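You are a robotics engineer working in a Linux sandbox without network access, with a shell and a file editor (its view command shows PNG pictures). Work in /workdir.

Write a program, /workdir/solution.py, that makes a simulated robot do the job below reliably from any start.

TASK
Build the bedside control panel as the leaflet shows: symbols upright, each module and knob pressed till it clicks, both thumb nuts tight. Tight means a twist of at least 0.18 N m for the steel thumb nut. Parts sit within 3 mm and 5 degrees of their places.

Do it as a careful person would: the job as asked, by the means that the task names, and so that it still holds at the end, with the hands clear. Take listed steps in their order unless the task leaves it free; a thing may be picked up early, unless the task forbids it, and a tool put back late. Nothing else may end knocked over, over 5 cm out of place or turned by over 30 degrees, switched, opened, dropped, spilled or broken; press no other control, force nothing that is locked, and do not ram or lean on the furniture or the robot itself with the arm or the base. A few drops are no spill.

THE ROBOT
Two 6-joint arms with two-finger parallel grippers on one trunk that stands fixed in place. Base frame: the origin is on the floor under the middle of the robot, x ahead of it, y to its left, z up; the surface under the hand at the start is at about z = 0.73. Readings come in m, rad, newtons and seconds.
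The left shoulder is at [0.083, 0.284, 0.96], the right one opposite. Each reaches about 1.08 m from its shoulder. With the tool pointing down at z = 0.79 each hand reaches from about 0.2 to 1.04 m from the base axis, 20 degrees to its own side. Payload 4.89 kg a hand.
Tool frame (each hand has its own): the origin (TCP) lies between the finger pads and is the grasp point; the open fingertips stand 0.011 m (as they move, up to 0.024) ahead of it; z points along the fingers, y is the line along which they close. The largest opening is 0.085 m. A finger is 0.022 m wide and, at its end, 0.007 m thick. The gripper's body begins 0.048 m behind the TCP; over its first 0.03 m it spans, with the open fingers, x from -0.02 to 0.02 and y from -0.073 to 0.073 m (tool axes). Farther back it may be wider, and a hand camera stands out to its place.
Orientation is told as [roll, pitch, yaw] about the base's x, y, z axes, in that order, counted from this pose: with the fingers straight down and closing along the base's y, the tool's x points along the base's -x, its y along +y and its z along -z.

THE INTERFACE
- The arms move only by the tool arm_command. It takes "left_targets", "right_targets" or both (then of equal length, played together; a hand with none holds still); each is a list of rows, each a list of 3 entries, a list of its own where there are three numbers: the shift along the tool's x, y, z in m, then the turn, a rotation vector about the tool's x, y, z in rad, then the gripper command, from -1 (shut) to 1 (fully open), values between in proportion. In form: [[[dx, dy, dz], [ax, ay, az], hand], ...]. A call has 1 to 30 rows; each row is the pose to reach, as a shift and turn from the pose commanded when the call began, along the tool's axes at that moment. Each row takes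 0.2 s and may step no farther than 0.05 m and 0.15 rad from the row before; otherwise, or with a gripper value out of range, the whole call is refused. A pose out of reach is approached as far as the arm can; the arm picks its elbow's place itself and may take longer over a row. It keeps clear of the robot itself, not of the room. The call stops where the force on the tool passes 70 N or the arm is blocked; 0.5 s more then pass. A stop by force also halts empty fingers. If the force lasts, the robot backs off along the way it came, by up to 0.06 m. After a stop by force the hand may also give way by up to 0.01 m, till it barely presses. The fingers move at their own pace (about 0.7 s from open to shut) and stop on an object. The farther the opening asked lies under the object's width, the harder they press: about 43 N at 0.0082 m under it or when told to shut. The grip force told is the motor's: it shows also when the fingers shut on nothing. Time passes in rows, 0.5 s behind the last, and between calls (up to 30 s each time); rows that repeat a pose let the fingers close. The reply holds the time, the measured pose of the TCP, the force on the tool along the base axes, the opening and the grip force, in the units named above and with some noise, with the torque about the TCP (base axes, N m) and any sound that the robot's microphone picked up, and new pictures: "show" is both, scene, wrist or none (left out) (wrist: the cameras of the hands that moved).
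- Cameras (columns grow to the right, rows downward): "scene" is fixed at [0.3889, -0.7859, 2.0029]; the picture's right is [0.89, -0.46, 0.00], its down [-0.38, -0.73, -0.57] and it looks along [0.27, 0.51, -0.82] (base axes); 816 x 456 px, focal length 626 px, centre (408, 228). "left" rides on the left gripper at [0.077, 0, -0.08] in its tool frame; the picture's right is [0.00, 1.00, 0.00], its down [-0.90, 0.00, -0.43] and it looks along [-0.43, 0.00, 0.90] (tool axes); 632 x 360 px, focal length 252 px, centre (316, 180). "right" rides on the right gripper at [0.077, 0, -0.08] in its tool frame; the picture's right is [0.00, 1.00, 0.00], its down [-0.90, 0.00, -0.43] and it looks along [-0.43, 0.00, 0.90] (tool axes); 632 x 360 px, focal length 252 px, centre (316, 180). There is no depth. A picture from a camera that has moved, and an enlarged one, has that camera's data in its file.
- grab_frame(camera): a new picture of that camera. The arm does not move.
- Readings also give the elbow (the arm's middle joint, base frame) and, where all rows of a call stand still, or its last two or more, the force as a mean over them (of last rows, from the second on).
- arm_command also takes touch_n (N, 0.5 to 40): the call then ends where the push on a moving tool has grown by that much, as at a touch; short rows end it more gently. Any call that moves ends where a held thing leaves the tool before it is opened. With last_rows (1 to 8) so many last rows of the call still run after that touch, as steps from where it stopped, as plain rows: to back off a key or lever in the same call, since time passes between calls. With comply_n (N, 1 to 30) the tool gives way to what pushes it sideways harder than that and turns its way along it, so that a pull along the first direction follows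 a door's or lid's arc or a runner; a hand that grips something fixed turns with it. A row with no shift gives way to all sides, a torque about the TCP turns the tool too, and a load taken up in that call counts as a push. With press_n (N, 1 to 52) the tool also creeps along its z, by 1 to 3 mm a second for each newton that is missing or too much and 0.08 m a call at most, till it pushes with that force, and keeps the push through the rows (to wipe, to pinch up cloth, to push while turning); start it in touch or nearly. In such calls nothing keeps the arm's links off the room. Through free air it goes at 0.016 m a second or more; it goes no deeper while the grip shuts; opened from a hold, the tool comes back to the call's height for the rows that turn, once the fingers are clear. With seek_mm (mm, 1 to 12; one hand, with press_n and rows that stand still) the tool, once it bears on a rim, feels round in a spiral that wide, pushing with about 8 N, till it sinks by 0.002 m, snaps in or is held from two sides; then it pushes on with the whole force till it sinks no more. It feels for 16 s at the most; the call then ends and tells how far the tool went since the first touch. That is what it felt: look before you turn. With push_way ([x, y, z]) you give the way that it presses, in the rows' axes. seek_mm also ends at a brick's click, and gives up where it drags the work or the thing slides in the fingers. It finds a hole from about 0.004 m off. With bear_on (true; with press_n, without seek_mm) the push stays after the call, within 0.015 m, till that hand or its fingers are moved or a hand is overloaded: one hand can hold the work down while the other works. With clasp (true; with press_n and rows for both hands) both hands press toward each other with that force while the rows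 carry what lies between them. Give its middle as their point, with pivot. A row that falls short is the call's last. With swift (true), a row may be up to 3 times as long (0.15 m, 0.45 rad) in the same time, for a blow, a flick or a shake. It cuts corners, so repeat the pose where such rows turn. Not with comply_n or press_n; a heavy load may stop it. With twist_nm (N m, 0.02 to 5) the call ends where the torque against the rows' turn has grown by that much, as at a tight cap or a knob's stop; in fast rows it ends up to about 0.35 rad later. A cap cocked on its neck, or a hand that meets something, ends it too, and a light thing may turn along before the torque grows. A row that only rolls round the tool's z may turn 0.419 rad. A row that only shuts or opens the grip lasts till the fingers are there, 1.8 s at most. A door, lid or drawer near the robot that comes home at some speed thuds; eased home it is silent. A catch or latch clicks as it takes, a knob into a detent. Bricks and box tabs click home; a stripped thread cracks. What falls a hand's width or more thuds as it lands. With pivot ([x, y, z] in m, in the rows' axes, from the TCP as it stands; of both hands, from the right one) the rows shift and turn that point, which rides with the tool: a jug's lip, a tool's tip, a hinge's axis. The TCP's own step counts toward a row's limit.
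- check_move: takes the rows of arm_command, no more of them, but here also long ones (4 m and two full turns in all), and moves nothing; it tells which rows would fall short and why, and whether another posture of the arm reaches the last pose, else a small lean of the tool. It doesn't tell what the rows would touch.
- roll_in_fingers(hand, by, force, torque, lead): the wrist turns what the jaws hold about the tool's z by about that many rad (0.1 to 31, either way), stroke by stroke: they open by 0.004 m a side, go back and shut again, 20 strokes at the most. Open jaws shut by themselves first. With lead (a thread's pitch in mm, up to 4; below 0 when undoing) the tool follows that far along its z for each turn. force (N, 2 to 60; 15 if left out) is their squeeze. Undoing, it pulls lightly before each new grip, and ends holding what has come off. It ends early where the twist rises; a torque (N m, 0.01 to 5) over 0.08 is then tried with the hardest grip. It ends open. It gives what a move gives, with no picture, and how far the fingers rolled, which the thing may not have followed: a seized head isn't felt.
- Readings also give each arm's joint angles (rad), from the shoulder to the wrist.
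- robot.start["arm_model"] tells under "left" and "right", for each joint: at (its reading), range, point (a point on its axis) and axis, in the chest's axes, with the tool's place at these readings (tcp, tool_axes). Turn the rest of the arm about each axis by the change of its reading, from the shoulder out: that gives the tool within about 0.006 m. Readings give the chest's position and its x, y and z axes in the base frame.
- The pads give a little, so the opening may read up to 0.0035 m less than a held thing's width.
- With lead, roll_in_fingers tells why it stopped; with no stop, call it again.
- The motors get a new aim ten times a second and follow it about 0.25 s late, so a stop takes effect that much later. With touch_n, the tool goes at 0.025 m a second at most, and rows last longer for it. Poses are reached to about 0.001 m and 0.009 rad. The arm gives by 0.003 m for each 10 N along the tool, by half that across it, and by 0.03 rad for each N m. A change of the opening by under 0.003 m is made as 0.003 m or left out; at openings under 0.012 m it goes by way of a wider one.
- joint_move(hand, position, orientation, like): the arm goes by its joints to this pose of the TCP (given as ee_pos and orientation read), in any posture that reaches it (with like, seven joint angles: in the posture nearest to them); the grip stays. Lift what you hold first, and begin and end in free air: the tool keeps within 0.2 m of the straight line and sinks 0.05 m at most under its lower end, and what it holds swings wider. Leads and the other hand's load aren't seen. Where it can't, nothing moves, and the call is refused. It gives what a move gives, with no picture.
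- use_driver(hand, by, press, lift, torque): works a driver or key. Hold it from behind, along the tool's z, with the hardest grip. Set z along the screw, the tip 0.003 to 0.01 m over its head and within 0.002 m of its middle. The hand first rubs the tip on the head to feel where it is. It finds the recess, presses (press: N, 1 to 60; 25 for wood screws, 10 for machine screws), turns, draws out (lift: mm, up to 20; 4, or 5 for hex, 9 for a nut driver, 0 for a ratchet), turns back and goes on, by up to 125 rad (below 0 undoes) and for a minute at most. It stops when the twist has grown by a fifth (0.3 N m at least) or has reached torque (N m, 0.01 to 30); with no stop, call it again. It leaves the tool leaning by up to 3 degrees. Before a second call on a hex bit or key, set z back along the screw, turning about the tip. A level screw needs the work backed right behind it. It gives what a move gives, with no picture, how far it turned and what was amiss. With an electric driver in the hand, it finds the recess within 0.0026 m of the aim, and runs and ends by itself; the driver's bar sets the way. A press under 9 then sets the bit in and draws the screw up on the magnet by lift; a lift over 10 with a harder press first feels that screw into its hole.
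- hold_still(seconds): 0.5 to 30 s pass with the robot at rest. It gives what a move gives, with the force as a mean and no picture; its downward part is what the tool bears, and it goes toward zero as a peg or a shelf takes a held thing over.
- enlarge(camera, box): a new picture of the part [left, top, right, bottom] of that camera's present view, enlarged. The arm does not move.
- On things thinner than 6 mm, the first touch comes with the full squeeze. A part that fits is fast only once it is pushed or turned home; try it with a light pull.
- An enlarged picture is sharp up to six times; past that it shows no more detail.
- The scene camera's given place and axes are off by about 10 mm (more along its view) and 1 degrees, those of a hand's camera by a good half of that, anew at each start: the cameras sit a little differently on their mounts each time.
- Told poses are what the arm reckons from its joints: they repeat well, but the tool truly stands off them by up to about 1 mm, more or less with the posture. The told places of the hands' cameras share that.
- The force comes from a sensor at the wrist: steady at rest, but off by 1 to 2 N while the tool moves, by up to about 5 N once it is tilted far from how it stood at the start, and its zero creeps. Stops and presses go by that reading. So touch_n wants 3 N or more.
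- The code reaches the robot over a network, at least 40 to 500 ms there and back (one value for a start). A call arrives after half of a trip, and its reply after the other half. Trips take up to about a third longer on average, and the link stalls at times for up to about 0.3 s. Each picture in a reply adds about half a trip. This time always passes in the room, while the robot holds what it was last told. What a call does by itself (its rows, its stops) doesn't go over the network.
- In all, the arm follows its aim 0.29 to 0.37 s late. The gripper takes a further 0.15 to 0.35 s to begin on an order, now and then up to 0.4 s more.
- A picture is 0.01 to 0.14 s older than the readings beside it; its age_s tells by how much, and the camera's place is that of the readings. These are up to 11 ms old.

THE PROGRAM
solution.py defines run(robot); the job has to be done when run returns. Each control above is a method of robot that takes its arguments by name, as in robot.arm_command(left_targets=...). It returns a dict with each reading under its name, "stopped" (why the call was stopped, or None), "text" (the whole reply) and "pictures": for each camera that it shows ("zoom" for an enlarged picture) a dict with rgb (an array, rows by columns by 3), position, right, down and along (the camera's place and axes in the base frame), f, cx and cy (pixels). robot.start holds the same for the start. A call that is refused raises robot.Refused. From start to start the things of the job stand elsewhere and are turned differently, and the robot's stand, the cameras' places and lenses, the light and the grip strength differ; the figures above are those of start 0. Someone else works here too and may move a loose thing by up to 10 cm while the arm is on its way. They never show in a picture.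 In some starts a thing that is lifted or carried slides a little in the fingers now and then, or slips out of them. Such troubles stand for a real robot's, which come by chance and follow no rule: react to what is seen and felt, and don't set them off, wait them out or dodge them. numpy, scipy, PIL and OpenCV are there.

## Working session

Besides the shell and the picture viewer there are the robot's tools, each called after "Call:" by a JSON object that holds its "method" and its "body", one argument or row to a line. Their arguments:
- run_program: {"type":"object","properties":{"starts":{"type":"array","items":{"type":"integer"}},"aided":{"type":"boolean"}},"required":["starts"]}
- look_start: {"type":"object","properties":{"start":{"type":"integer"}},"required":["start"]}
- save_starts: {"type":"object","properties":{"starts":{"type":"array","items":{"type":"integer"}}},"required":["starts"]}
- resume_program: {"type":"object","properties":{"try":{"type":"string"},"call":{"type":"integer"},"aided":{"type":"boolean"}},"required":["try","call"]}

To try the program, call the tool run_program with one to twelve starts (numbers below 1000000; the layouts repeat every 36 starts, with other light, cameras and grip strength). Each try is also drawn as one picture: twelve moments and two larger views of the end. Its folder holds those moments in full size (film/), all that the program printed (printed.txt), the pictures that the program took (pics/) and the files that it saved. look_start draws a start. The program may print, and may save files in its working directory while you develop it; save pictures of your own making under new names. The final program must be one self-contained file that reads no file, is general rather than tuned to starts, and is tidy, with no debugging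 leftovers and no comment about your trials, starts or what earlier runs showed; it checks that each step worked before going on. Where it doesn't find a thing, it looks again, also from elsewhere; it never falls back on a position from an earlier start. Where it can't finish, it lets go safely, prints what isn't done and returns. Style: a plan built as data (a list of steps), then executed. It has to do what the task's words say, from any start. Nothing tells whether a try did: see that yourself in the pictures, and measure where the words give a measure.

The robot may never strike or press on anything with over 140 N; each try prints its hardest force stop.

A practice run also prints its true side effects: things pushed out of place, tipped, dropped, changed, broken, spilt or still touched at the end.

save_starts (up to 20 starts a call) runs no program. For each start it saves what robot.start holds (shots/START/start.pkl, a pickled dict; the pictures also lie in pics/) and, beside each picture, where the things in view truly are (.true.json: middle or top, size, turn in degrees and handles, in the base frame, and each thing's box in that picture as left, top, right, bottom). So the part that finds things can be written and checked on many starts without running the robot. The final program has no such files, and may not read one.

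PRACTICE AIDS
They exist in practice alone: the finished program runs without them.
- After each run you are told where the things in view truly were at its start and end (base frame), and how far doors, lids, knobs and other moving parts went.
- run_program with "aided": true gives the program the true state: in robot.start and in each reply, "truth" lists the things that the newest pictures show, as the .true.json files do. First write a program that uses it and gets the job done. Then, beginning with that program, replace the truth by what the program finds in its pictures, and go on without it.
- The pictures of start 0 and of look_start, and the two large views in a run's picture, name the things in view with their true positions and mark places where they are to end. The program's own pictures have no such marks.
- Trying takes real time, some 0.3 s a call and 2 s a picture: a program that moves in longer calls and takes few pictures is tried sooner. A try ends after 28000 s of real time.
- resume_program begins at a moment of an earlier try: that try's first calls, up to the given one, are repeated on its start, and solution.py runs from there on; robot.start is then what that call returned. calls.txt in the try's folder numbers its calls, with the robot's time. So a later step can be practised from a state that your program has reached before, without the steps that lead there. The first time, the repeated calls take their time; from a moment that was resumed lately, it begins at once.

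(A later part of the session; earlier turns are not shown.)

```bash
cd /workdir; sed -n 420,900p src/main.py
```

```text
        """Contrast at half-pixel steps from -reach to reach (a whole number of pixels)."""
        steps = np.arange(-2 * reach - 1, 2 * reach + 2) / 2
        line = self.view.sample(self.at[:, None] + steps[:, None] * self.normals[:, None])
        line = np.sqrt(line + 8) * 24  # the dark is less grainy, so small steps count for more there
        return np.sqrt(((line[:, 2:] - line[:, :-2]) ** 2).mean(2))

    def nearest(self, reach):
        """Offset of the clearest edge near each point, and how clear it is, from 0 to 1."""
        contrast = self.contrast(reach)
        before, here, after = contrast[:, :-2], contrast[:, 1:-1], contrast[:, 2:]
        steps = np.arange(1 - 2 * reach, 2 * reach) / 2
        peaks = np.where((here > before) & (here >= after), here, 0)
        best = (np.sqrt(peaks) * np.exp(-(steps / reach) ** 2)).argmax(1)
        before, here, after, peak = (a[np.arange(len(best)), best] for a in (before, here, after, peaks))
        fine = (before - after) / np.minimum(before - 2 * here + after, -1e-6) / 4
        return steps[best] + np.clip(fine, -0.25, 0.25), peak ** 2 / (peak ** 2 + self.FAINT ** 2)


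def edges_in(views, shape, T, screens):
    return [e for e in (Edges(view, shape, T, screens) for view in views) if len(e.points) >= 8]


def search(shape, T, views, span, axes=np.eye(3), screens=()):
    """Tries ever finer grids of poses within `span` (three or four of its six entries) for the best edge match."""
    free = np.flatnonzero(span)
    grid = np.array(list(itertools.product(np.linspace(-1, 1, 9), repeat=len(free))))
    for scale in (1, 0.35, 0.12):
        steps, score = grid * span[free] * scale, -0.03 * (grid ** 2).sum(1)
        found = edges_in(views, shape, T, screens)
        for e in found:
            rates = e.rates(axes)[:, free]
            moves = rates @ steps.T
            reach = int(abs(moves).max()) + 2
            contrast = e.contrast(reach)
            match = contrast / (contrast + 2 * Edges.FAINT)
            cell = max(1, int(np.median(abs(rates) @ span[free]) * scale / 3))
            match = cv2.blur(cv2.dilate(match, np.ones((1, cell | 1))), (cell | 1, 1))
            hits = np.take_along_axis(match, np.rint(2 * (moves + reach)).astype(int), 1)
            score += e.weights @ hits / sum(f.weights.sum() for f in found)
        step = np.zeros(6)
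        step[free] = steps[score.argmax()]
        T = nudged(T, step, axes)
    return T


def robust_step(rates, offsets, weights, moved, spread):
    """The step that best removes the offsets, outliers aside, while keeping moved + step near zero."""
    step = np.zeros(len(moved))
    for _ in range(3):
        trust = 2 * weights / (1 + ((offsets - rates @ step) / spread) ** 2)
        step = np.linalg.solve(rates.T * trust @ rates + np.eye(len(moved)), rates.T @ (trust * offsets) - moved)
    return step


def settle(shape, T, views, give, axes=np.eye(3), screens=()):
    """Fits the pose to the nearest edges, held to T by `give`. Returns it and its support, from 0 to 1."""
    start, moved, support = T, np.zeros(6), 0.0
    for reach in (3, 2, 2):
        found = edges_in(views, shape, T, screens)
        if not found:
            return start, 0.0
        offsets, clear = np.hstack([e.nearest(reach) for e in found])
        weights = np.concatenate([e.weights for e in found])
        support = np.average(clear * (abs(offsets) < 1.2), weights=weights)
        moved += robust_step(np.vstack([e.rates(axes) for e in found]) * give, offsets, weights * clear, moved, reach / 3)
        T = nudged(start, moved * give, axes)
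    return T, support


def align(shape, T, views, span, slack=0.0, axes=np.eye(3), screens=()):
    return settle(shape, search(shape, T, views, span, axes, screens), views, span + slack, axes, screens)


def pin_down(shape, T, view):
    """Fits a big shape in a single view, whose camera may sit well off its told place."""
    ray = unit(T[:3, 3] - view.told[:3, 3])
    fits = [align(shape, shifted(T, ray * depth * MM), [view], extents((20, 0), (20, 0), (0, 4)), extents((0, 1), (0, 1), (5, 0)))
            for depth in range(-40, 41, 4)]
    return max(fits, key=lambda fit: fit[1])


def calibrate(shape, T, close, far):
    """Fits the views' shared camera mount together with the shape's pose; returns that pose and its support."""
    pinned = [(view, own) for view in close for own, support in [pin_down(shape, T, view)] if support > 0.7]
    if len(pinned) < 3:
        return T, 0.0
    mount = close[0].mount
    give = np.r_[extents((50, 0.02), (50, 0.02), (5, 10)), extents((3, 0.4), (3, 0.4), (8, 0.4))]
    found = [Edges(view, shape, own) for view, own in pinned]
    for spread, reach, views in ((20, 2, []), (6, 2, []), (2, 2, []), (1, 2, []), (0.7, 2, close), (1.5, 4, close + far),
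                                 (1, 3, close + far), (0.7, 2, close + far), (0.5, 2, close + far)):
        found = edges_in(views, shape, T, ()) or found
        offsets, clear = np.hstack([e.nearest(reach) for e in found])

        def model(x):
            return np.concatenate([e.offsets(nudged(T, x[:6]), mount + x[6:]) for e in found])

        now = model(np.zeros(12))
        rates = np.column_stack([model(x) - now for x in np.diag(give) / 1000]) * 1000
        step = give * robust_step(rates, offsets - now, clear, np.r_[np.zeros(6), mount] / give, spread)
        T, mount[:] = nudged(T, step[:6]), mount + step[6:]
    return settle(shape, T, close, give[:6])


# ---------------------------------------------------------------- finding things

SEEN = 0.55  # the support from which a part counts as seen


class Grid:
    """Square cells over a part of the table; rows run along x, columns along y."""

    def __init__(self, low, high, cell):
        self.low, self.cell = np.array(low[:2], float), cell
        self.shape = tuple(np.ceil((np.array(high[:2]) - self.low) / cell).astype(int))

    def index(self, points):
        return np.rint((points[..., :2] - self.low) / self.cell).astype(int)

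    def place(self, index):
        return self.low + self.cell * np.asarray(index)

    def outline(self, points):
        """The points' convex outline, as OpenCV draws it."""
        return cv2.convexHull(self.index(points)[:, ::-1].astype(np.int32))

    def points(self, z, every=1):
        flat = self.place(np.stack(np.mgrid[:self.shape[0]:every, :self.shape[1]:every], -1))
        return np.dstack([flat, np.full(flat.shape[:2], z)])


def edge_field(views, grid, z):
    """The views' edges laid onto the level plane z, where those at that height agree, as doubled directions."""
    field, total = np.zeros((*grid.shape, 2), np.float32), np.zeros(grid.shape, np.float32)
    coarse = grid.points(z, 4)
    for view in views:
        camera = view.camera()
        weight = (camera[2, 3] - z) ** 2 / ((coarse - camera[:3, 3]) ** 2).sum(2) ** 2
        usable = weight > 0.05 * weight.max()
        usable[usable] = view.sees(coarse[usable])
        weight = cv2.erode((weight * usable).astype(np.float32), None)
        if not weight.any():
            continue
        left, top, width, height = cv2.boundingRect((weight > 0).astype(np.uint8))
        window = np.s_[4 * top:4 * (top + height), 4 * left:4 * (left + width)]
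        size = total[window].shape[::-1]
        weight = cv2.resize(weight[top:top + height, left:left + width], size)
        flat = cv2.GaussianBlur(view.laid_flat(coarse[top, left], grid.cell, size), (0, 0), 0.6)
        dx, dy = cv2.Sobel(flat, -1, 0, 1, scale=1 / 8), cv2.Sobel(flat, -1, 1, 0, scale=1 / 8)
        xx, yy, xy = (np.einsum('ijk,ijk->ij', a, b) / 3 for a, b in ((dx, dx), (dy, dy), (dx, dy)))
        field[window] += np.dstack([xx - yy, 2 * xy]) * (weight / (xx + yy + Edges.FAINT ** 2))[..., None]
        total[window] += weight
    return cv2.GaussianBlur(field / np.maximum(total, 0.1)[..., None], (0, 0), 0.7)


class Scan:
    """How well the top edges of a shape that rests at `rest` match the views, cell by cell, at the best yaw."""

    def __init__(self, shape, rest, yaws, views, grid):
        self.shape, self.rest, self.grid = shape, rest, grid
        R = rest[:3, :3]
        points, tangents, _ = shape.edges_from(R.T @ [0.01, 0.02, 50])
        points, tangents = points @ R.T, tangents @ R.T
        alike = (abs(points[:, 2, None] - points[:, 2]) < 2 * MM) & (abs(tangents[:, 2]) < 0.5)
        top = alike[(alike.sum(1) * (1 + points[:, 2])).argmax()]
        points, tangents = points[top], tangents[top]
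        field = cv2.split(edge_field(views, grid, rest[2, 3] + points[:, 2].mean()))
        half = int(np.linalg.norm(points[:, :2], axis=1).max() / grid.cell) + 2
        self.score, self.yaw = np.zeros(grid.shape, np.float32), np.zeros(grid.shape, np.float32)
        along_x = abs(tangents[:, 0]) > abs(tangents[:, 1])

        def match(points, tangents, yaw):
            cells = tuple(np.rint(points @ turn(yaw * Z).T / grid.cell).astype(int).T[:2] + half)
            doubled = 2 * (np.arctan2(tangents[:, 1], tangents[:, 0]) + yaw)
            total = 0
            for channel, weights in zip(field, (-np.cos(doubled), -np.sin(doubled))):
                kernel = np.zeros((2 * half + 1,) * 2, np.float32)
                np.add.at(kernel, cells, weights / len(points))
                total = total + cv2.filter2D(channel, -1, kernel, borderType=cv2.BORDER_CONSTANT)
            return np.maximum(total, 0)

        for yaw in np.radians(yaws):
            score = np.sqrt(match(points[along_x], tangents[along_x], yaw) * match(points[~along_x], tangents[~along_x], yaw))
            self.yaw[score > self.score] = yaw
            self.score = np.maximum(self.score, score)

    def best(self, allowed=True):
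        """The best score among the allowed cells, and the pose that has it."""
        score = self.score * allowed
        peak = np.unravel_index(score.argmax(), score.shape)
        return score[peak], pose(turn(self.yaw[peak] * Z) @ self.rest[:3, :3], [*self.grid.place(peak), self.rest[2, 3]])


def nearest_views(views, T, count=4):
    """The views that show this place best: from near, and with little of its surroundings cut off."""
    seeing = [v for v in views if v.sees(T[None, :3, 3])[0]]
    around = T[:3, 3] + CORNERS * [0.03, 0.03, 0.012]
    return sorted(seeing, key=lambda v: np.linalg.norm(v.told[:3, 3] - T[:3, 3]) / v.focal * (3 - 2 * v.sees(around).mean()))[:count]


def table_colour(view, T, floor):
    ring = np.array([[*(T[:2, 3] + r * (turn(a * DEG * Z) @ X)[:2]), floor] for a in range(0, 360, 10) for r in (0.04, 0.05, 0.07)])
    ring = ring[view.sees(ring)]
    if len(ring) < 8:
        return None
    colours = view.sample(view.project(ring)[None])[0] + 1
    level = colours.sum(1)
    return colours[abs(level / np.sort(level)[len(level) * 2 // 3] - 1) < 0.12].mean(0)


def top_colours(sort, T, views, tables):
    """For each uppermost face: whether it is a module's black body, and its colour against the table's."""
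    up = np.rint(T[2, :3])
    boxes = sort.shape.boxes[:1 + sort.module]
    levels = boxes[:, 0] @ up + boxes[:, 1] @ abs(up)
    spread = np.array(list(itertools.product(np.linspace(-0.7, 0.7, 6), repeat=3))) * (1 - abs(up)) + up
    found = []
    for i in np.flatnonzero(levels > levels.max() - 2 * MM):
        points = carry(T, boxes[i, 0] + np.unique(spread, axis=0) * boxes[i, 1])
        seen = [(v, table, points[v.sees(points)]) for v, table in zip(views, tables) if table is not None]
        colours = [np.median(v.sample(v.project(p)[None])[0] + 1, 0) / table for v, table, p in seen if len(p) > 5]
        if colours:
            found.append((i < len(boxes) - 1, np.median(np.log(colours), 0)))
    return found


def colour_misfit(seen, expected, shiny):
    off = seen - expected
    return math.hypot(off.mean() / (0.25 if shiny else 0.12), np.linalg.norm(off - off.mean()) / 0.06)


def print_match(kind, T, views):
    """How well the part's face shows this kind's print, from -1 to 1; None if no view shows the face."""
    half = kind.sort.half
    reach = half[0] * 0.68 if kind.sort.round else half[0] - 2 * MM
    x, y = np.mgrid[-reach:reach:0.6 * MM, -20 * MM:20 * MM:0.6 * MM].reshape(2, -1)
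    wanted = abs(y) < reach if kind.sort.round else np.hypot(x, y) > (12 * MM if kind.sort is DIALS else -1)
    face = np.column_stack([x, y, np.full(len(x), half[2])])[wanted]
    points = carry(T, face)
    sharpness = [v.focal * (T[:3, 2] @ ray) / (ray @ ray) for v in views for ray in [v.told[:3, 3] - points[0]]]
    for i in np.argsort(sharpness)[::-1]:
        seen = views[i].sees(points)
        if sharpness[i] > 400 and seen.mean() > 0.7 and T[:3, 2] @ unit(views[i].told[:3, 3] - points[0]) > 0.35:
            shade = views[i].sample(views[i].project(points[seen])[None])[0].mean(1)
            return float(unit(shade - shade.mean()) @ unit(kind.ink_at(face[seen]) - kind.ink_at(face[seen]).mean()))
    return None


class Part:
    """A loose part: where it lies, and how badly each kind that it could be fits its looks."""
    FLIPS = [np.diag([*signs, 1.0]) for signs in ((1, 1, 1), (-1, -1, 1), (1, -1, -1), (-1, 1, -1))]

    def __init__(self, kind, T):
        self.kind, self.T, self.misfit = kind, T, {kind: 0.0}
        self.support = 1.0

    @property
    def sort(self):
        return self.kind.sort

    @property
    def shape(self):
        return self.kind.sort.shape

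    def rested(self, floor):
        """Its pose on a table of this height. The face plate keeps its own, as it may be propped on something."""
        return self.T if self.kind is FACE_PLATE else self.sort.rested(self.T, floor)

    def read(self, views, floor):
        """Decides from colours, print and outline what the part is and which way round it lies."""
        kinds = [k for k in SMALL_KINDS if k.sort.half[0] == self.sort.half[0]]
        tables = [table_colour(v, self.T, floor) for v in views]
        give = extents((2, 0.1), (2, 0.1), (0.3, 0.1 if self.sort.round and abs(self.T[2, 2]) > 0.5 else 4))
        readings = []
        for sort, flip in itertools.product(dict.fromkeys(k.sort for k in kinds), self.FLIPS):
            if sort.round and flip[0, 0] < 0:
                continue
            T, support = settle(sort.shape, sort.rested(self.T @ flip, floor), views, give)
            would_topple = abs(T[2, :3]).max() < 0.97 and not (sort is DIALS and T[2, 2] < 0)
            doubt = 0.3 * (flip is not self.FLIPS[0]) + 1.5 * (T[2, 2] < -0.5) + 20 * would_topple
            if sort.round and T[2, 2] < -0.5:
                doubt += 15 * (0.4 - settle(sort.underside, T @ self.FLIPS[2], views, give / 4)[1])
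            colours = top_colours(sort, T, views, tables)
            for kind in (k for k in kinds if k.sort is sort):
                match = print_match(kind, T, views) if kind.ink is not None else None
                misfit = sum(colour_misfit(c, BLACK if is_body else kind.colour, kind.shiny) for is_body, c in colours)
                misfit += 15 * (1 - support) + (0 if match is None else 10 * (0.3 - match))
                readings.append((misfit + doubt, kind, T, support))
        self.misfit = {kind: min(r[0] for r in readings if r[1] is kind) for kind in kinds}
        _, self.kind, self.T, self.support = min(readings, key=lambda r: r[0])


# The ways in which parts come to rest: a kind that stands for its like, its tilt, and the yaws to try.
LYING, ON_END = turn(-90 * DEG * Y), turn(90 * DEG * X)
RESTS = [(MASTER, LYING, 180), (MASTER, np.eye(3), 180), (MASTER, ON_END, 180), (SOCKET, np.eye(3), 180),
         (SOCKET, LYING, 180), (SOCKET, ON_END, 180), (BLACK_KNOB, np.eye(3), 1)]


# Rests without a level face for a scan to find: round parts on their rims, and a dial on its shaft and one edge.
ODD_RESTS = [(BLACK_KNOB, LYING, 180), (THUMB_NUT, LYING, 360),
             (FAN, turn(155.5 * DEG * X), 360), (FAN, turn(157.5 * DEG * Y), 360)]


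def odd_guesses(T, views, floor):
    """The best first guesses at a part that lies near T in one of the odd rests."""
    fits = [(kind, *align(kind.sort.shape, kind.sort.rested(pose(turn(yaw * DEG * Z) @ R, T[:3, 3]), floor), views[:2],
                          extents((10, 0), (10, 0), (0, 15))))
            for kind, R, yaws in ODD_RESTS for yaw in range(0, yaws, 30)]
    return [(kind, T, 8) for kind, T, _ in sorted(fits, key=lambda fit: -fit[2])[:4]]


def best_reading(guesses, views, floor):
    """The part that fits best, starting from guesses (kind, pose, degrees of yaw to try); None if none fits."""
    parts = []
    for kind, T, spin in guesses:
        T, support = align(kind.sort.shape, T, views, extents((3, 0), (3, 0), (0, spin)))
        if support > 0.45:
            parts.append(Part(kind, T))
            parts[-1].read(views, floor)
    on_rim = lambda part: part.sort.round and abs(part.T[2, 2]) < 0.5  # few edges show, and they fit many things
    parts = [part for part in parts if part.support > SEEN + 0.12 * on_rim(part) and part.misfit[part.kind] < 14]
    return min(parts, key=lambda part: part.misfit[part.kind], default=None)


def find_parts(views, grid, allowed, floor, thorough):
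    """The small parts that the views show on the allowed cells."""
    scans = [Scan(kind.sort.shape, kind.sort.rested(pose(R), floor), range(0, yaws, 10), views, grid) for kind, R, yaws in RESTS]
    allowed, parts = allowed.astype(np.uint8), []
    for _ in range(80):
        score, T = max((scan.best(allowed) for scan in scans), key=lambda found: found[0])
        if score < (0.2 if thorough else 0.28):
            break
        centre = tuple(int(i) for i in grid.index(T[:3, 3])[::-1])
        around = cv2.circle(np.zeros_like(allowed), centre, int(16 * MM / grid.cell), 1, -1) & allowed
        near = nearest_views(views, T)
        guesses = [(kind, at, 8 * (yaws > 1)) for scan, (kind, _, yaws) in zip(scans, RESTS)
                   for rival, at in [scan.best(around)] if rival > 0.55 * score]
        part = best_reading(guesses, near, floor)
        if thorough and (not part or part.misfit[part.kind] > 4):
            part = best_reading(guesses + odd_guesses(T, near, floor), near, floor)
        if part:
            parts.append(part)
            cv2.fillConvexPoly(allowed, grid.outline(carry(part.T, CORNERS * (part.sort.half + 14 * MM))), 0)
        cv2.circle(allowed, centre, int(8 * MM / grid.cell), 0, -1)
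    return parts


def fit_propped(shape, T, views):
    """Fits a long flat shape that may lie tilted either way, starting from a rough level pose."""
    for scale in (1, 1, 0.4):
        for span in (extents((0, 20), (20, 0), (20, 5)), extents((20, 0), (0, 10), (20, 5))):
            T = search(shape, T, views, scale * span, T[:3, :3])
        T, support = settle(shape, T, views, extents((3, 2), (3, 2), (3, 2)))
    return T, support


def find_round_stray(views, grid, allowed, floor):
    """Points on top of a nut or knob that lies, flat or on its rim, on something higher than the table; or None."""
    ring = np.array([turn(angle * DEG * Z) @ [radius * MM, 0, 7.5 * MM] for angle in range(0, 360, 15) for radius in (6, 8, 10)])
    fits = []
    for height, sort in itertools.product(range(24, 66, 4), (NUTS, KNOBS)):
        rest, disc = pose(at=Z * (floor + height * MM)), sort.shape.prisms[0]
        _, T = Scan(sort.shape, rest, [0], views, grid).best(allowed)
        T, support = align(sort.shape, T, views, extents((3, 0), (3, 0), (4, 0)), extents((0, 8), (0, 8), (0, 0)))
        pattern = np.median([np.log(view.sample(view.project(carry(T, ring))[None])[0] + 20).std(0).mean() for view in views])
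        fits.append((support - pattern, sort.top(T)))
        profile = Shape([Prism('box', 0, 0, disc.top - disc.bottom, disc.width, 0, 4)], 3)
        _, T = Scan(profile, rest, range(0, 180, 10), views, grid).best(allowed)
        T, support = align(sort.shape, T @ pose(LYING), views, extents((4, 0), (4, 0), (6, 15)))
        fits.append((support - 0.2, sort.top(T)))
    score, top = max(fits, key=lambda fit: fit[0])
    return top if score > 0.62 else None


def agreement(views, grid, z):
    """How well the patterns of the views agree on the level plane z, from 0 to 1; it takes three views."""
    coarse, size = grid.points(z, 6), grid.shape[::-1]
    total = squares = count = 0
    for view in views:
        seen = view.sees(coarse.reshape(-1, 3)).reshape(coarse.shape[:2])
        seen = cv2.resize(cv2.erode(seen.astype(np.float32), None), size)
        flat = np.sqrt(view.laid_flat(coarse[0, 0], grid.cell, size) + 8) * 24
        flat -= cv2.GaussianBlur(flat, (0, 0), 2)
        flat *= (seen / np.sqrt(cv2.GaussianBlur((flat ** 2).sum(2), (0, 0), 2.5) + Edges.FAINT ** 2))[..., None]
        total, squares, count = total + flat, squares + (flat ** 2).sum(2), count + seen
    return cv2.GaussianBlur((total ** 2).sum(2) - squares, (0, 0), 2.5) / np.maximum(count * (count - 1), 6)


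def find_stray(views, grid, known, floor):
    """Points on the biggest thing of a part's size that stands above the `known` heights; None if there is none."""
    levels = floor + np.arange(-4, 92, 2) * MM
    scores = np.array([agreement(views, grid, z) for z in levels])
    best, points = scores.max(0), grid.points(0) + levels[scores.argmax(0), None] * Z
    odd = (best > 0.5) & (points[..., 2] > floor + known + 3 * MM)
    doubts = 0
    for view in views:  # a real point hides what lies behind it
        eye, rays = view.camera()[:3, 3], points[odd] - view.camera()[:3, 3]
        behind = eye + rays * ((levels[:, None] - eye[2]) / rays[:, 2])[..., None]
        rows, columns = np.moveaxis(np.clip(grid.index(behind), 0, np.array(grid.shape) - 1), -1, 0)
        rivals = scores[np.arange(len(levels))[:, None], rows, columns] * (abs(levels[:, None] - points[odd][:, 2]) > 9 * MM)
        doubts += rivals.max(0, initial=0) > best[odd] - 0.05
    odd[odd] = doubts < 2
    count, labels = cv2.connectedComponents(cv2.dilate(odd.astype(np.uint8), np.ones((11, 11))))
    for blob in sorted((points[odd & (labels == i)] for i in range(1, count)), key=len, reverse=True):
        blob = blob[abs(blob[:, 2] - np.median(blob[:, 2])) < 16 * MM]
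        if len(blob) > 100 and 12 * MM < min(cv2.minAreaRect(blob[:, :2].astype(np.float32))[1]) < 65 * MM:
            return blob
    return None


# ---------------------------------------------------------------- the arms

class Trouble(Exception):
    """Something went otherwise than planned; things `near` that point may have moved."""

    def __init__(self, what, near=None):
        super().__init__(what)
        self.near = None if near is None else np.array(near[:3, 3])


class Stuck(Exception):
    """The work cannot go on."""


Posture = namedtuple('Posture', 'stretch roll bulk')


class Arm:
    """One arm: its readings, its reach, and its moves and pictures."""
    MAX_STRETCH, MAX_ROLL = 0.808, 2.95
    BALL = np.vstack([np.eye(3), -np.eye(3), unit(CORNERS)])

    def __init__(self, robot, side, room):
        self.robot, self.side, self.room = robot, side, room
        self.sign = 1 if side == 'right' else -1
        self.root = np.add(robot.start['chest position'], robot.start['arm_model'][side]['point'][0])
        self.rest = pose(DOWN, (0.45, -0.42 * self.sign, 1.0))
        self.mount, self.floor, self.opening = np.zeros(6), TABLE_HEIGHT, MAX_OPENING
        self.load, self.load_pose, self.load_width = None, None, None
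        self.whole = robot.start['pictures'].get(side)  # the last picture that was not enlarged
        self._note(robot.start)

    def _note(self, reply):
        roll, pitch, yaw = reply[self.side + '_orientation']
        self.T = pose(turn(yaw * Z) @ turn(pitch * Y) @ turn(roll * X) @ DOWN, reply[self.side + '_ee_pos'])
        self.width, self.twist = reply[self.side + '_width'], reply[self.side + '_torque'][2]
        self.weight = -reply[self.side + '_ft_force'][2]
        self.stopped = reply.get('stopped')
        self.clicked = any(sound in str(reply.get('heard')) for sound in ('snap', 'click'))

    def posture(self, T):
        """The arm with its tool at T, or None where that is out of reach."""
        along = T[:3, 2]
        wrist = T[:3, 3] - TOOL_LENGTH * along - self.root
        radius = math.hypot(wrist[0], wrist[1])
        if radius < 0.2:
            return None
        pan = math.atan2(wrist[1], wrist[0]) - self.sign * math.asin(WRIST_OFFSET / radius)
        ahead, aside = np.array([math.cos(pan), math.sin(pan), 0]), np.array([-math.sin(pan), math.cos(pan), 0])
        link = unit(np.cross(along, aside))
        knee = wrist - WRIST_LINK * link
        stretch = math.hypot(knee @ ahead, knee[2])
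        roll = self.sign * math.atan2(np.cross(T[:3, 0], link) @ along, -link @ T[:3, 0])
        if not 0.24 < stretch < self.MAX_STRETCH or abs(roll) > self.MAX_ROLL or abs(pan) > 1.05 or abs(along @ aside) > 0.9:
            return None
        forearm_end = knee - self.sign * WRIST_OFFSET * aside
        joints = np.array([wrist, (wrist + knee) / 2, knee, (knee + forearm_end) / 2, forearm_end]) + self.root
        return Posture(stretch, roll, (joints[:, None] + 0.06 * self.BALL).reshape(-1, 3))

    def points(self, opening=None):
        """The hand and its load, in the tool frame."""
        hand = hand_points(round((self.load_width if self.load else opening or self.opening) / MM))
        return np.vstack([hand, carry(self.load_pose, self.load.sort.skin)]) if self.load else hand

    def aloft(self, T, points=None):
        """T, raised until hand and load clear all the low things on the table."""
        lowest = ((self.points() if points is None else points) @ T[2, :3]).min() + T[2, 3]
        return shifted(T, Z * max(0, self.floor + self.room.travel_height() - lowest))

    def command(self, rows, **options):
        grip = float(np.clip(2 * self.opening / MAX_OPENING - 1, -1, 1))
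```

```bash
cd /workdir; sed -n 900,1400p src/main.py
```

```text
        grip = float(np.clip(2 * self.opening / MAX_OPENING - 1, -1, 1))
        rows = [[[float(v) for v in shift], [float(v) for v in spin], grip] for shift, spin in rows]
        start = self.T[:3, 3]
        try:
            self._note(self.robot.arm_command(**{self.side + '_targets': rows}, **options))
        except self.robot.Refused as refusal:
            raise Trouble(f'a move was refused ({refusal})')
        if self.load and self.width < self.load_width - 4 * MM:
            name, self.load, back = self.load.kind.name, None, start - self.T[:3, 3]  # the stop comes late
            raise Trouble(f'the {name} slipped out of the fingers', shifted(self.T, unit(back) * min(np.linalg.norm(back), 0.08)))

    def row(self, T):
        relative = inverse(self.T) @ T
        return relative[:3, 3], turn_vector(relative)

    def follow(self, poses, repeats=3):
        """Moves through close-set poses in free air, as fast as the rows allow."""
        poses = list(poses)
        goal = poses[-1]
        while poses:
            rows, last = [], (np.zeros(3), np.zeros(3))
            while poses and len(rows) < 28 and np.linalg.norm(last[1]) < 2.8:
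                row = self.row(poses.pop(0))
                while poses:
                    farther = self.row(poses[0])
                    if np.linalg.norm(farther[0] - last[0]) > 0.048 or np.linalg.norm(farther[1] - last[1]) > 0.145:
                        break
                    row, _ = farther, poses.pop(0)
                rows.append(last := row)
            self.command(rows + [last] * (not poses))
            if self.stopped:
                raise Trouble(f'the {self.side} arm was stopped ({self.stopped})', self.T)
        distance, angle = gap(self.T, goal)
        if repeats and 6 * MM < distance < 0.04:  # a push leaves the arm's aim behind its pose
            self.follow(glide(self.T, goal, False), repeats - 1)
        elif distance > 0.015 or angle > 0.08:
            raise Trouble(f'the {self.side} arm fell short')

    def go(self, T):
        self.follow(glide(self.T, T, False))

    def lift(self):
        """Straight up to the travelling height."""
        above = self.aloft(self.T)
        if above[2, 3] > self.T[2, 3] + 3 * MM:
            self.go(above)

    def lower(self, T, touch):
        """Sideways to above T, then down to it unless it touches before; returns how far above T it ends."""
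        drop = max(self.T[2, 3] - T[2, 3], MM)
        distance, angle = gap(self.T, shifted(T, Z * drop))
        if distance > 0.025 or angle > 0.1:
            self.go(shifted(T, Z * drop))
        slow = min(drop, 10 * MM)
        heights = [*np.linspace(drop, slow, min(18, int((drop - slow) / 0.005) + 1)), *np.linspace(slow, 0, 8)[1:], 0]
        self.command([self.row(shifted(T, Z * h)) for h in heights], touch_n=touch)
        return self.T[2, 3] - T[2, 3]

    def press(self, force, seek=None):
        """Pushes straight down; tells whether something clicked."""
        options = {'seek_mm': seek} if seek else {}
        self.command([(np.zeros(3), np.zeros(3))] * (3 if seek else 10), press_n=force,
                     push_way=(-self.T[2, :3]).tolist(), **options)
        return self.clicked

    def set_opening(self, opening):
        self.opening = opening
        self.command([(np.zeros(3), np.zeros(3))])

    def let_go(self):
        part, self.load = self.load, None
        part.T = self.T @ self.load_pose
        self.set_opening(self.load_width + 8 * MM)
        return part

    def look(self, at=None, zoom=1):
        """A new picture, if asked enlarged around a point."""
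        if zoom == 1:
            picture = self.whole = self.robot.grab_frame(camera=self.side)['pictures'][self.side]
        else:
            size = np.array(self.whole['rgb'].shape[1::-1])
            ray = carry(inverse(self.T), at) - CAMERA_AT
            pixel = size / 2 + self.whole['f'] * np.array([ray[1], ray @ np.cross(CAMERA_LOOKS, Y)]) / (ray @ CAMERA_LOOKS)
            corner = np.clip(pixel - size / zoom / 2, 0, size - size / zoom)
            picture = self.robot.enlarge(camera=self.side, box=[*corner.tolist(), *(corner + size / zoom).tolist()])['pictures']['zoom']
        return View(picture, self.mount, [(self.T, finger_boxes(max(self.width, 0)) + [[0], [1.5 * MM]])])

    def load_screen(self):
        return [(self.T @ self.load_pose, self.load.shape.boxes + [[0], [1.5 * MM]])] if self.load else []


# ---------------------------------------------------------------- the room

class Room:
    """What is known to stand on the table."""

    def __init__(self):
        self.floor = TABLE_HEIGHT
        self.table = self.leaflet = self.base = None
        self.panel = BASE
        self.loose, self.fitted = [], []

    def seat(self, step, yaw=0):
        return self.base @ pose(turn(yaw * DEG * Z), step.seat)

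    def fit(self, step):
        self.fitted.append(step)
        if step.kind.sort.module:
            self.panel = self.panel.joined(step.kind.sort.shape, step.seat)

    def things(self, without=()):
        """Shapes and poses of all that stands here, but for the parts and shapes in `without`."""
        found = [(LEAFLET, self.leaflet), (self.panel, self.base)]
        found += [(step.kind.sort.shape, self.seat(step)) for step in self.fitted if not step.kind.sort.module]
        found += [(part.shape, part.T) for part in self.loose if part not in without]
        return [(shape, T) for shape, T in found if T is not None and shape not in without]

    def screens(self, around, without=()):
        return [(T, shape.boxes) for shape, T in self.things(without)
                if shape is not LEAFLET and gap(T, around)[0] < 0.25]

    def travel_height(self):
        """How high above the table the lowest point of hand and load has to stay; more over a propped face plate."""
        return 0.07 + sum(part.T[2, 3] - self.floor for part in self.loose if part.kind is FACE_PLATE)

    def on_table(self, points, margin):
        return (abs(carry(inverse(self.table), points)[..., :2]) < np.array([0.4, 0.575]) - margin).all(-1)


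class Relief:
    """The room as a height map, to tell where an arm has room."""
    GRID = Grid((-0.1, -0.9), (1.5, 0.9), 2 * MM)

    def __init__(self, room, without=()):
        self.heights = np.zeros(self.GRID.shape, np.float32)
        boxes = [carry(T, corners) for shape, T in room.things(without) for corners in shape.corners()]
        if room.table is not None:
            boxes.append(carry(room.table, [0, 0.875, 0] + CORNERS * [0.9, 0.19, 2]))  # the wall at the table's left
        for corners in sorted(boxes, key=lambda c: c[:, 2].max()):
            cv2.fillConvexPoly(self.heights, self.GRID.outline(corners), float(corners[:, 2].max() - room.floor))
        self.tight = cv2.dilate(self.heights, cv2.getStructuringElement(cv2.MORPH_ELLIPSE, (5, 5))) + 0.5 * MM
        self.ample = cv2.dilate(self.tight, cv2.getStructuringElement(cv2.MORPH_ELLIPSE, (9, 9)))
        self.ample[self.ample > 2 * MM] += 4 * MM

    def cells(self, points):
        return tuple(np.clip(self.GRID.index(points), 0, np.array(self.GRID.shape) - 1).T)

    def strain(self, arm, T, points):
        """How awkward this tool pose is; infinite where it is out of reach or meets something."""
        posture = arm.posture(T)
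        if posture is None:
            return math.inf
        points = np.vstack([carry(T, points), posture.bulk])
        cells, heights = self.cells(points), points[:, 2] - arm.floor
        other_hand = arm.rest[:3, 3] * [1, -1, 1]
        beside = (np.linalg.norm(points[:, :2] - other_hand[:2], axis=1) < 0.13) & (points[:, 2] > other_hand[2] - 0.05)
        if (heights < self.tight[cells]).any() or beside.any():
            return math.inf
        return (1.5 * (heights < self.ample[cells]).any() + 30 * max(0, posture.stretch - 0.77)
                + 2 * max(0, abs(posture.roll) - 2.6))

    def strain_down(self, arm, T, points):
        """The same for a pose that is reached straight from above."""
        strain = self.strain(arm, T, points)
        return strain if strain < math.inf and self.strain(arm, arm.aloft(T, points), points) < math.inf else math.inf

    def clearance(self, points):
        return cv2.distanceTransform((self.heights < 2 * MM).astype(np.uint8), cv2.DIST_L2, 3)[self.cells(points)] * self.GRID.cell

    def route(self, arm, start, goal, points):
        """Close-set poses from start to goal, clear of everything; None if none is found.
        Both ends have been checked before, so the poses right beside them may fall a little outside the limits."""
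        def passable(T):
            at_end = any(distance < 0.02 and angle < 0.1 for distance, angle in (gap(T, start), gap(T, goal)))
            return at_end or self.strain(arm, T, points) < math.inf

        def leg(first, last):
            for long_way in (False, True):
                poses = [arm.aloft(T, points) for T in glide(first, last, long_way)]
                if all(map(passable, poses)):
                    return poses
            return None

        middle = (start[:3, 3] + goal[:3, 3]) / 2
        places = [(max(middle[0] - x, 0.48), np.clip(middle[1], -0.35, 0.3)) for x in (0.12, 0.25)] + [(0.6, -0.15 * arm.sign)]
        vias = [pose(turn(yaw * DEG * Z) @ DOWN, (*place, arm.floor + 0.15)) for place in places for yaw in (0, 90, -90, 150, -150)]
        poses = leg(start, goal)
        for via in vias:
            if poses:
                break
            outward = leg(start, via)
            onward = outward and leg(via, goal)
            poses = onward and outward + onward
        return poses


# ---------------------------------------------------------------- grips

# `hold` is the tool's pose in the part's frame; `up` is the part's axis that is to point up afterwards.
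Grip = namedtuple('Grip', 'cost arm hold width up')
SPARE_OPENING = 10 * MM


def tool_hold(tips, along, closing, width):
    return pose(np.column_stack([np.cross(closing, along), closing, along]), tips - fingertip(width) * along)


def upright_holds(sort):
    """The ways to hold an upright part for fitting it."""
    width = 2 * sort.half[1]
    return [(tool_hold(sort.tips * Z, -Z, turn(yaw * DEG * Z) @ Y, width), width)
            for yaw in range(0, 360, 20 if sort.round else 180)]


def carrying_holds(sort, up):
    """The ways to hold a small part that has this axis up, so that it can be set down as it lies or tipped by a quarter turn."""
    half = sort.half
    closings = [sign * axis for axis in np.eye(3) if not axis @ up for sign in (1, -1)]
    if sort.round and up[2] > 0:
        closings = [turn(yaw * DEG * Z) @ Y for yaw in range(0, 360, 30)]
    for closing, lean in itertools.product(closings, np.arange(-60, 61, 7.5)):
        along = turn(lean * DEG * closing) @ -up
        width = 2 * (half[1] if sort.round and not closing[2] else abs(closing) @ half)
        for new_up in (up, np.cross(closing, up), np.cross(up, closing)):
            if along @ new_up < -0.49 and not (sort.round and up[2] > 0 and new_up[2] < 0.5):
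                finger = 11 * MM * np.cross(closing, along)
                depth = min((np.linalg.norm(half * u) - abs(finger @ u) - 3 * MM) / -(along @ u) for u in (up, new_up))
                if depth > -4 * MM:
                    yield tool_hold(min(depth, 6 * MM) * along, along, closing, width), width, new_up


def effort(arm, T):
    distance, angle = gap(arm.T, T)
    return 0.3 * distance + 0.15 * angle


def resting_poses(sort, up, at, floor):
    """A part's poses at this spot with that axis up."""
    level = unit(np.cross(up, Z if abs(up[2]) < 0.5 else X))
    R = np.array([level, np.cross(up, level), up])
    return [sort.rested(pose(turn(yaw * DEG * Z) @ R, at), floor) for yaw in range(0, 360, 20)]


# ---------------------------------------------------------------- the work

Step = namedtuple('Step', 'action kind seat')


class Worker:
    ATTEMPTS = 12

    def __init__(self, robot):
        self.robot, self.room = robot, Room()
        self.arms = [Arm(robot, side, self.room) for side in HANDS]
        self.todo = []
        self.carried_to = None  # the present step, once its part has been taken toward its seat
        self.searches = 0
        self.unsettled = []  # places of the present step's troubles

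    # ---- moving

    def use(self, arm):
        """Clears the way for this arm by resting the other one."""
        other = next(a for a in self.arms if a is not arm)
        if gap(other.T, other.rest)[0] > 0.03:
            self.travel(other, other.rest, rest_other=False)

    def travel(self, arm, goal, opening=None, rest_other=True):
        """Goes to the goal, or to the travelling height above it."""
        if rest_other:
            self.use(arm)
        arm.lift()
        points = np.vstack([arm.points(), arm.points(opening)])
        poses = Relief(self.room).route(arm, arm.T, arm.aloft(goal, arm.points(opening)), points)
        if not poses:
            raise Trouble(f'no clear way for the {arm.side} arm')
        arm.opening = opening or arm.opening
        arm.follow(poses)

    def hover(self, arm, step, hold, opening=None):
        """Goes above the step's seat with this hold on its part, and measures the base; returns the part's seat."""
        for _ in range(3):
            points = hand_points(round((opening or arm.load_width) / MM))
            cost, yaw = self.best_seat(arm, step, self.seat_relief(), hold, points)
            if cost == math.inf:
                break
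            self.travel(arm, self.room.seat(step, yaw) @ hold, opening)
            if self.measure_base(arm):
                return self.room.seat(step, yaw)
        raise Trouble(f'the seat of the {step.kind.name} is out of reach')

    # ---- looking

    def look_from(self, arm, T):
        """A view from T, drawn back toward the robot as far as the reach needs."""
        relief = Relief(self.room)
        for back in np.arange(0, 0.2, 0.02):
            if relief.strain(arm, shifted(T, -X * back), arm.points(MAX_OPENING)) < 1:
                self.travel(arm, shifted(T, -X * back), MAX_OPENING)
                return [arm.look()]
        return []

    def look_around(self, arm, target, tilts, distance, high=0):
        """Views of a point at about these tilts from the vertical, from sides as different as can be reached.
        The point shows `high` degrees above the picture's middle, away from the fingers."""
        relief, taken, views = Relief(self.room), [], []
        opening, ray = None if arm.load else MAX_OPENING, turn(high * DEG * Y) @ CAMERA_LOOKS
        for wanted in tilts:
            options = []
            for yaw, tilt, away in itertools.product(range(0, 360, 20), range(0, 61, 12), (distance, distance + 0.07)):
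                R = turn((yaw + 7 * self.searches) * DEG * Z) @ turn((CAMERA_TILT - high - tilt) * DEG * Y) @ DOWN
                T = arm.aloft(pose(R, target - R @ (away * ray + CAMERA_AT)))
                novelty = min([gap(T, other)[1] for other in taken] + [1.6])
                cost = abs(tilt - wanted) / 20 + 10 * (away - distance) - 1.5 * novelty + effort(arm, T)
                options.append((cost + relief.strain(arm, T, arm.points(opening)), T))
            cost, T = min(options, key=lambda option: option[0])
            if cost < math.inf:
                self.travel(arm, T, opening)
                taken.append(T)
                views.append(arm.look())
                views[-1].screens += arm.load_screen()
        return views

    def sweep(self, arm, rows):
        """Views of this arm's side of the table, row by row: (x, lean in degrees)."""
        columns = [0.37, 0.1] if arm.side == 'left' else [-0.4, -0.1]
        sway = math.sin(2 * self.searches)  # each search looks from elsewhere
        return [view for i, (x, lean) in enumerate(rows) for y in columns[::(-1) ** i]
                for view in self.look_from(arm, pose(turn(0.4 * sway * Z) @ turn(lean * DEG * Y) @ DOWN,
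                                                     (x - 0.05 * sway, y, 1.0 - 0.05 * abs(sway))))]

    def sweep_table(self, arm):
        near = self.room.table[0, 3] - 0.4
        return self.sweep(arm, [(max(near + 0.17, 0.42), 0), (near + 0.34, -5), (near + 0.49, -14)])

    def locate(self, shape, views, yaws, cell, allowed, height=0.0):
        """The best match of a big flat shape anywhere ahead of the robot."""
        grid = Grid((0.15, -0.75), (1.35, 0.7), cell)
        scan = Scan(shape, pose(at=Z * (self.room.floor + height)), yaws, views, grid)
        return scan.best(allowed(grid.points(self.room.floor)))[1]

    def find_base(self, views):
        room = self.room
        tried = []
        for _ in range(3):
            T = self.locate(room.panel, views, range(0, 360, 3), 3 * MM, lambda points: room.on_table(points, 0.06) & apart(points, tried, 0.04))
            near = nearest_views(views, T, 3)
            supports = [np.mean([pin_down(room.panel, T @ flip, view)[1] for view in near] or 0) for flip in Part.FLIPS[:2]]
            if max(supports) > 0.62:
                room.base = T @ Part.FLIPS[np.argmax(supports)]
                return
            tried.append(T)
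        raise Trouble('the base is not to be seen')

    def find_table(self, views):
        ahead = lambda points: (abs(points[..., :2] - [0.75, 0]) < [0.25, 0.16]).all(-1)
        self.room.table = self.locate(TABLE, views, range(-6, 7), 7 * MM, ahead)

    def find_leaflet(self, views):
        room = self.room
        behind = lambda points: (abs(carry(inverse(room.table), points)[..., :2] - [0.28, 0]) < [0.08, 0.25]).all(-1)
        T = self.locate(LEAFLET, views, np.arange(-15, 16, 1.5), 4 * MM, behind)
        T, _ = align(SHEET, T @ SHEET_ON_LEAFLET, views, extents((20, 0), (60, 0), (0, 4)), extents((0, 0.1), (0, 0.1), (1, 0)))
        room.leaflet = T @ inverse(SHEET_ON_LEAFLET)

    def find_plate(self, views):
        """Looks for the face plate flat on the table, and failing that propped on the base or on a part."""
        room = self.room

        def guess(height, off_base):
            allowed = lambda points: room.on_table(points, 0.04) & apart(points, [room.base], off_base)
            T = self.locate(PLATE, views, range(0, 180, 2), 3 * MM, allowed, height)
            return PLATE, T, nearest_views(views, T)

        T, support = align(*guess(0, 0.14), extents((6, 0), (6, 0), (0, 2)), extents((0, 0.02), (0, 0.02), (1, 0)))
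        if support < 0.75:
            fits = [fit_propped(*guess(*where)) for where in ((0.008, 0.14), (0.02, 0.05), (0.03, 0), (0.045, 0))]
            T, support = max([(T, support + 0.05), *fits], key=lambda fit: fit[1])
        if support > 0.65:
            room.loose.append(Part(FACE_PLATE, T))

    def take_stock(self, views, around=None):
        """Drops the known parts that these views don't bear out, and adds those that are new."""
        room = self.room
        for part in list(room.loose):
            near = nearest_views(views, part.T)
            if near and (around is None or np.linalg.norm(part.T[:2, 3] - around[:2]) < 0.15 + part.sort.half[0]):
                part.T, support = align(part.shape, part.rested(room.floor), near,
                                        extents((4, 0), (4, 0), (0, 0 if part.sort.round else 6)),
                                        extents((0, 0.02), (0, 0.02), (0.5, 0.02)), screens=room.screens(part.T, [part]))
                if support < SEEN:
                    room.loose.remove(part)
        wanted = [step.kind for step in self.todo]
        if FACE_PLATE in wanted and not any(p.kind is FACE_PLATE for p in room.loose + [a.load for a in self.arms if a.load]):
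            self.find_plate(views)
        middle, half = (room.table[:2, 3], [0.4, 0.575]) if around is None else (around[:2], 0.17)
        grid = Grid(middle - half, middle + half, 1.8 * MM)
        points = grid.points(room.floor)
        relief = Relief(room)
        allowed = room.on_table(points, 0.012) & (relief.clearance(points).T > 6 * MM)
        for shape, T in room.things():
            if shape is PLATE:
                allowed &= (abs(carry(inverse(T), points)[..., :2]) > [0.14, 0.08]).any(-1)
        found = find_parts(views, grid, allowed, room.floor, thorough=self.searches > 0)
        room.loose += [part for part in found if relief.clearance(carry(part.T, 0.7 * part.sort.skin)).all()]

    def survey(self):
        """Finds table, leaflet and base, calibrates both cameras on the base, and finds the parts."""
        room, (left, right) = self.room, self.arms
        room.table = room.leaflet = room.base = None
        left.mount[:] = right.mount[:] = 0
        views = {arm: self.sweep(arm, [(0.46, CAMERA_TILT)]) for arm in (left, right)}
        self.find_table(views[left] + views[right])
        for arm in (right, left):
            views[arm] += self.sweep_table(arm)
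        self.find_leaflet(views[left] + views[right])
        self.find_base(views[right])
        for arm in (left, right):
            close = self.look_around(arm, room.base[:3, 3] + FRAME_TOP * MM * Z, (24, 0, 48, 0, 48), 0.22)
            T, support = calibrate(room.panel, room.base, close, views[arm])
            if support < 0.75:
                raise Trouble(f'the {arm.side} camera could not be calibrated on the base')
            room.base, arm.floor = T, T[2, 3]
            views[arm] += close
        room.floor = (left.floor + right.floor) / 2
        views = views[left] + views[right]
        self.find_table(views)
        self.find_leaflet(views)
        self.take_stock(views)

    def search_table(self):
        self.searches += 1
        self.take_stock([view for arm in self.arms for view in self.sweep_table(arm)])

    def look_again(self, arm, point):
        point = np.array([*point[:2], self.room.floor])
        self.take_stock(self.look_around(arm, point, (12, 24, 12), 0.3, high=12), point)

    def search_strays(self):
        """Looks for a missing part where it would not lie flat: where it was lost, on the base and on the face plate."""
        places = [self.room.base[:3, 3]] + [part.T[:3, 3] for part in self.room.loose if part.kind is FACE_PLATE]
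        any(self.clear_stray(place) for place in self.unsettled[-1:] + places)

    def find(self, kind):
        """The loose part that is to serve as this kind; all kinds still to fit share out the parts by their looks."""
        wanted = [step.kind for step in self.todo if step.kind]
        for search in (lambda: None, self.search_table, self.search_strays):
            search()
            loose = self.room.loose
            misfits = np.array([[part.misfit.get(k, 1e3) for k in wanted] for part in loose]).reshape(-1, len(wanted))
            mine = [loose[i] for i, j in zip(*linear_sum_assignment(np.minimum(misfits, 20))) if wanted[j] is kind and misfits[i, j] < 20]
            if mine:
                return min(mine, key=lambda part: min(effort(arm, part.T) for arm in self.arms) - 2 * part.T[2, 2])
        raise Trouble(f'the {kind.name} is not to be seen')

    def inspect(self, arm, part):
        """Measures and reads a part from just above; tells whether it lies as was thought."""
        before, kind = part.T, part.kind
        small = kind is not FACE_PLATE
        view = arm.look(part.T[:3, 3], 2 if small else 1)
        view.screens += self.room.screens(part.T, [part])
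        spin = 0 if part.sort.round and abs(part.T[2, 2]) > 0.5 else 10 if small else 3
        part.T, support = align(part.shape, part.rested(arm.floor), [view], extents((7, 0), (7, 0), (0, spin)),
                                extents((0, 0.02), (0, 0.02), (0.3, 0.02)))
        if small and support > 0.45:
            part.read([view], arm.floor)
            support = max(support, part.support)
        found_again = any(np.linalg.norm(place - part.T[:3, 3]) < 0.01 for place in self.unsettled)
        if support < (0.45 if found_again else SEEN):
            self.room.loose.remove(part)
            raise Trouble(f'the {kind.name} is no longer where it was', before)
        distance, angle = gap(before, part.T)
        return part.kind is kind and distance < 6 * MM and angle < 8 * DEG

    def measure_load(self, arm):
        """Measures how the load sits in the fingers. It may have swung, or slid down between the pads; the picture
        tells little of its distance, so a slide in any other direction has to fit clearly better to be believed."""
        part, T, view = arm.load, arm.T @ arm.load_pose, arm.look()
        axes, down = arm.T[:3, :3], unit(-arm.T[2, :3] * [1, 0, 1])
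        axes = axes @ np.column_stack([np.cross(Y, down), Y, down])
        fits = []
        for across, along, swing, doubt in ((0, 4, 5, 0), (0, 10, 12, 0.05), (3, 6, 5, 0.15), (8, 12, 15, 0.3), (14, 14, 35, 0.35)):
            found, support = align(part.shape, T, [view], extents((across, 0), (1.2, swing), (along, 0)),
                                   extents((0.25, 1), (1, 0), (0, 1)), axes)
            fits.append((support - doubt, found))
        support, found = max(fits, key=lambda fit: fit[0])
        if support < 0.4:
            raise Trouble(f'the {part.kind.name} is not to be made out in the fingers')
        arm.load_pose = inverse(arm.T) @ found

    def check_print(self, arm):
        """Makes sure that no other symbol, and no upside-down one, fits the held module's face clearly better."""
        part, T = arm.load, arm.T @ arm.load_pose
        view = arm.look(T[:3, 3], 2)
        own = print_match(part.kind, T, [view]) or 0
        for kind, flip in itertools.product(part.misfit, Part.FLIPS[:2]):
            if (print_match(kind, T @ flip, [view]) or 0) > max(own + 0.2, 0.5):
                raise Trouble(f'the part in the fingers is not an upright {part.kind.name}')

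    def sits(self, arm, step):
        """Looks from above whether the step's part is on its seat, or no more than a push or a thread above it."""
```

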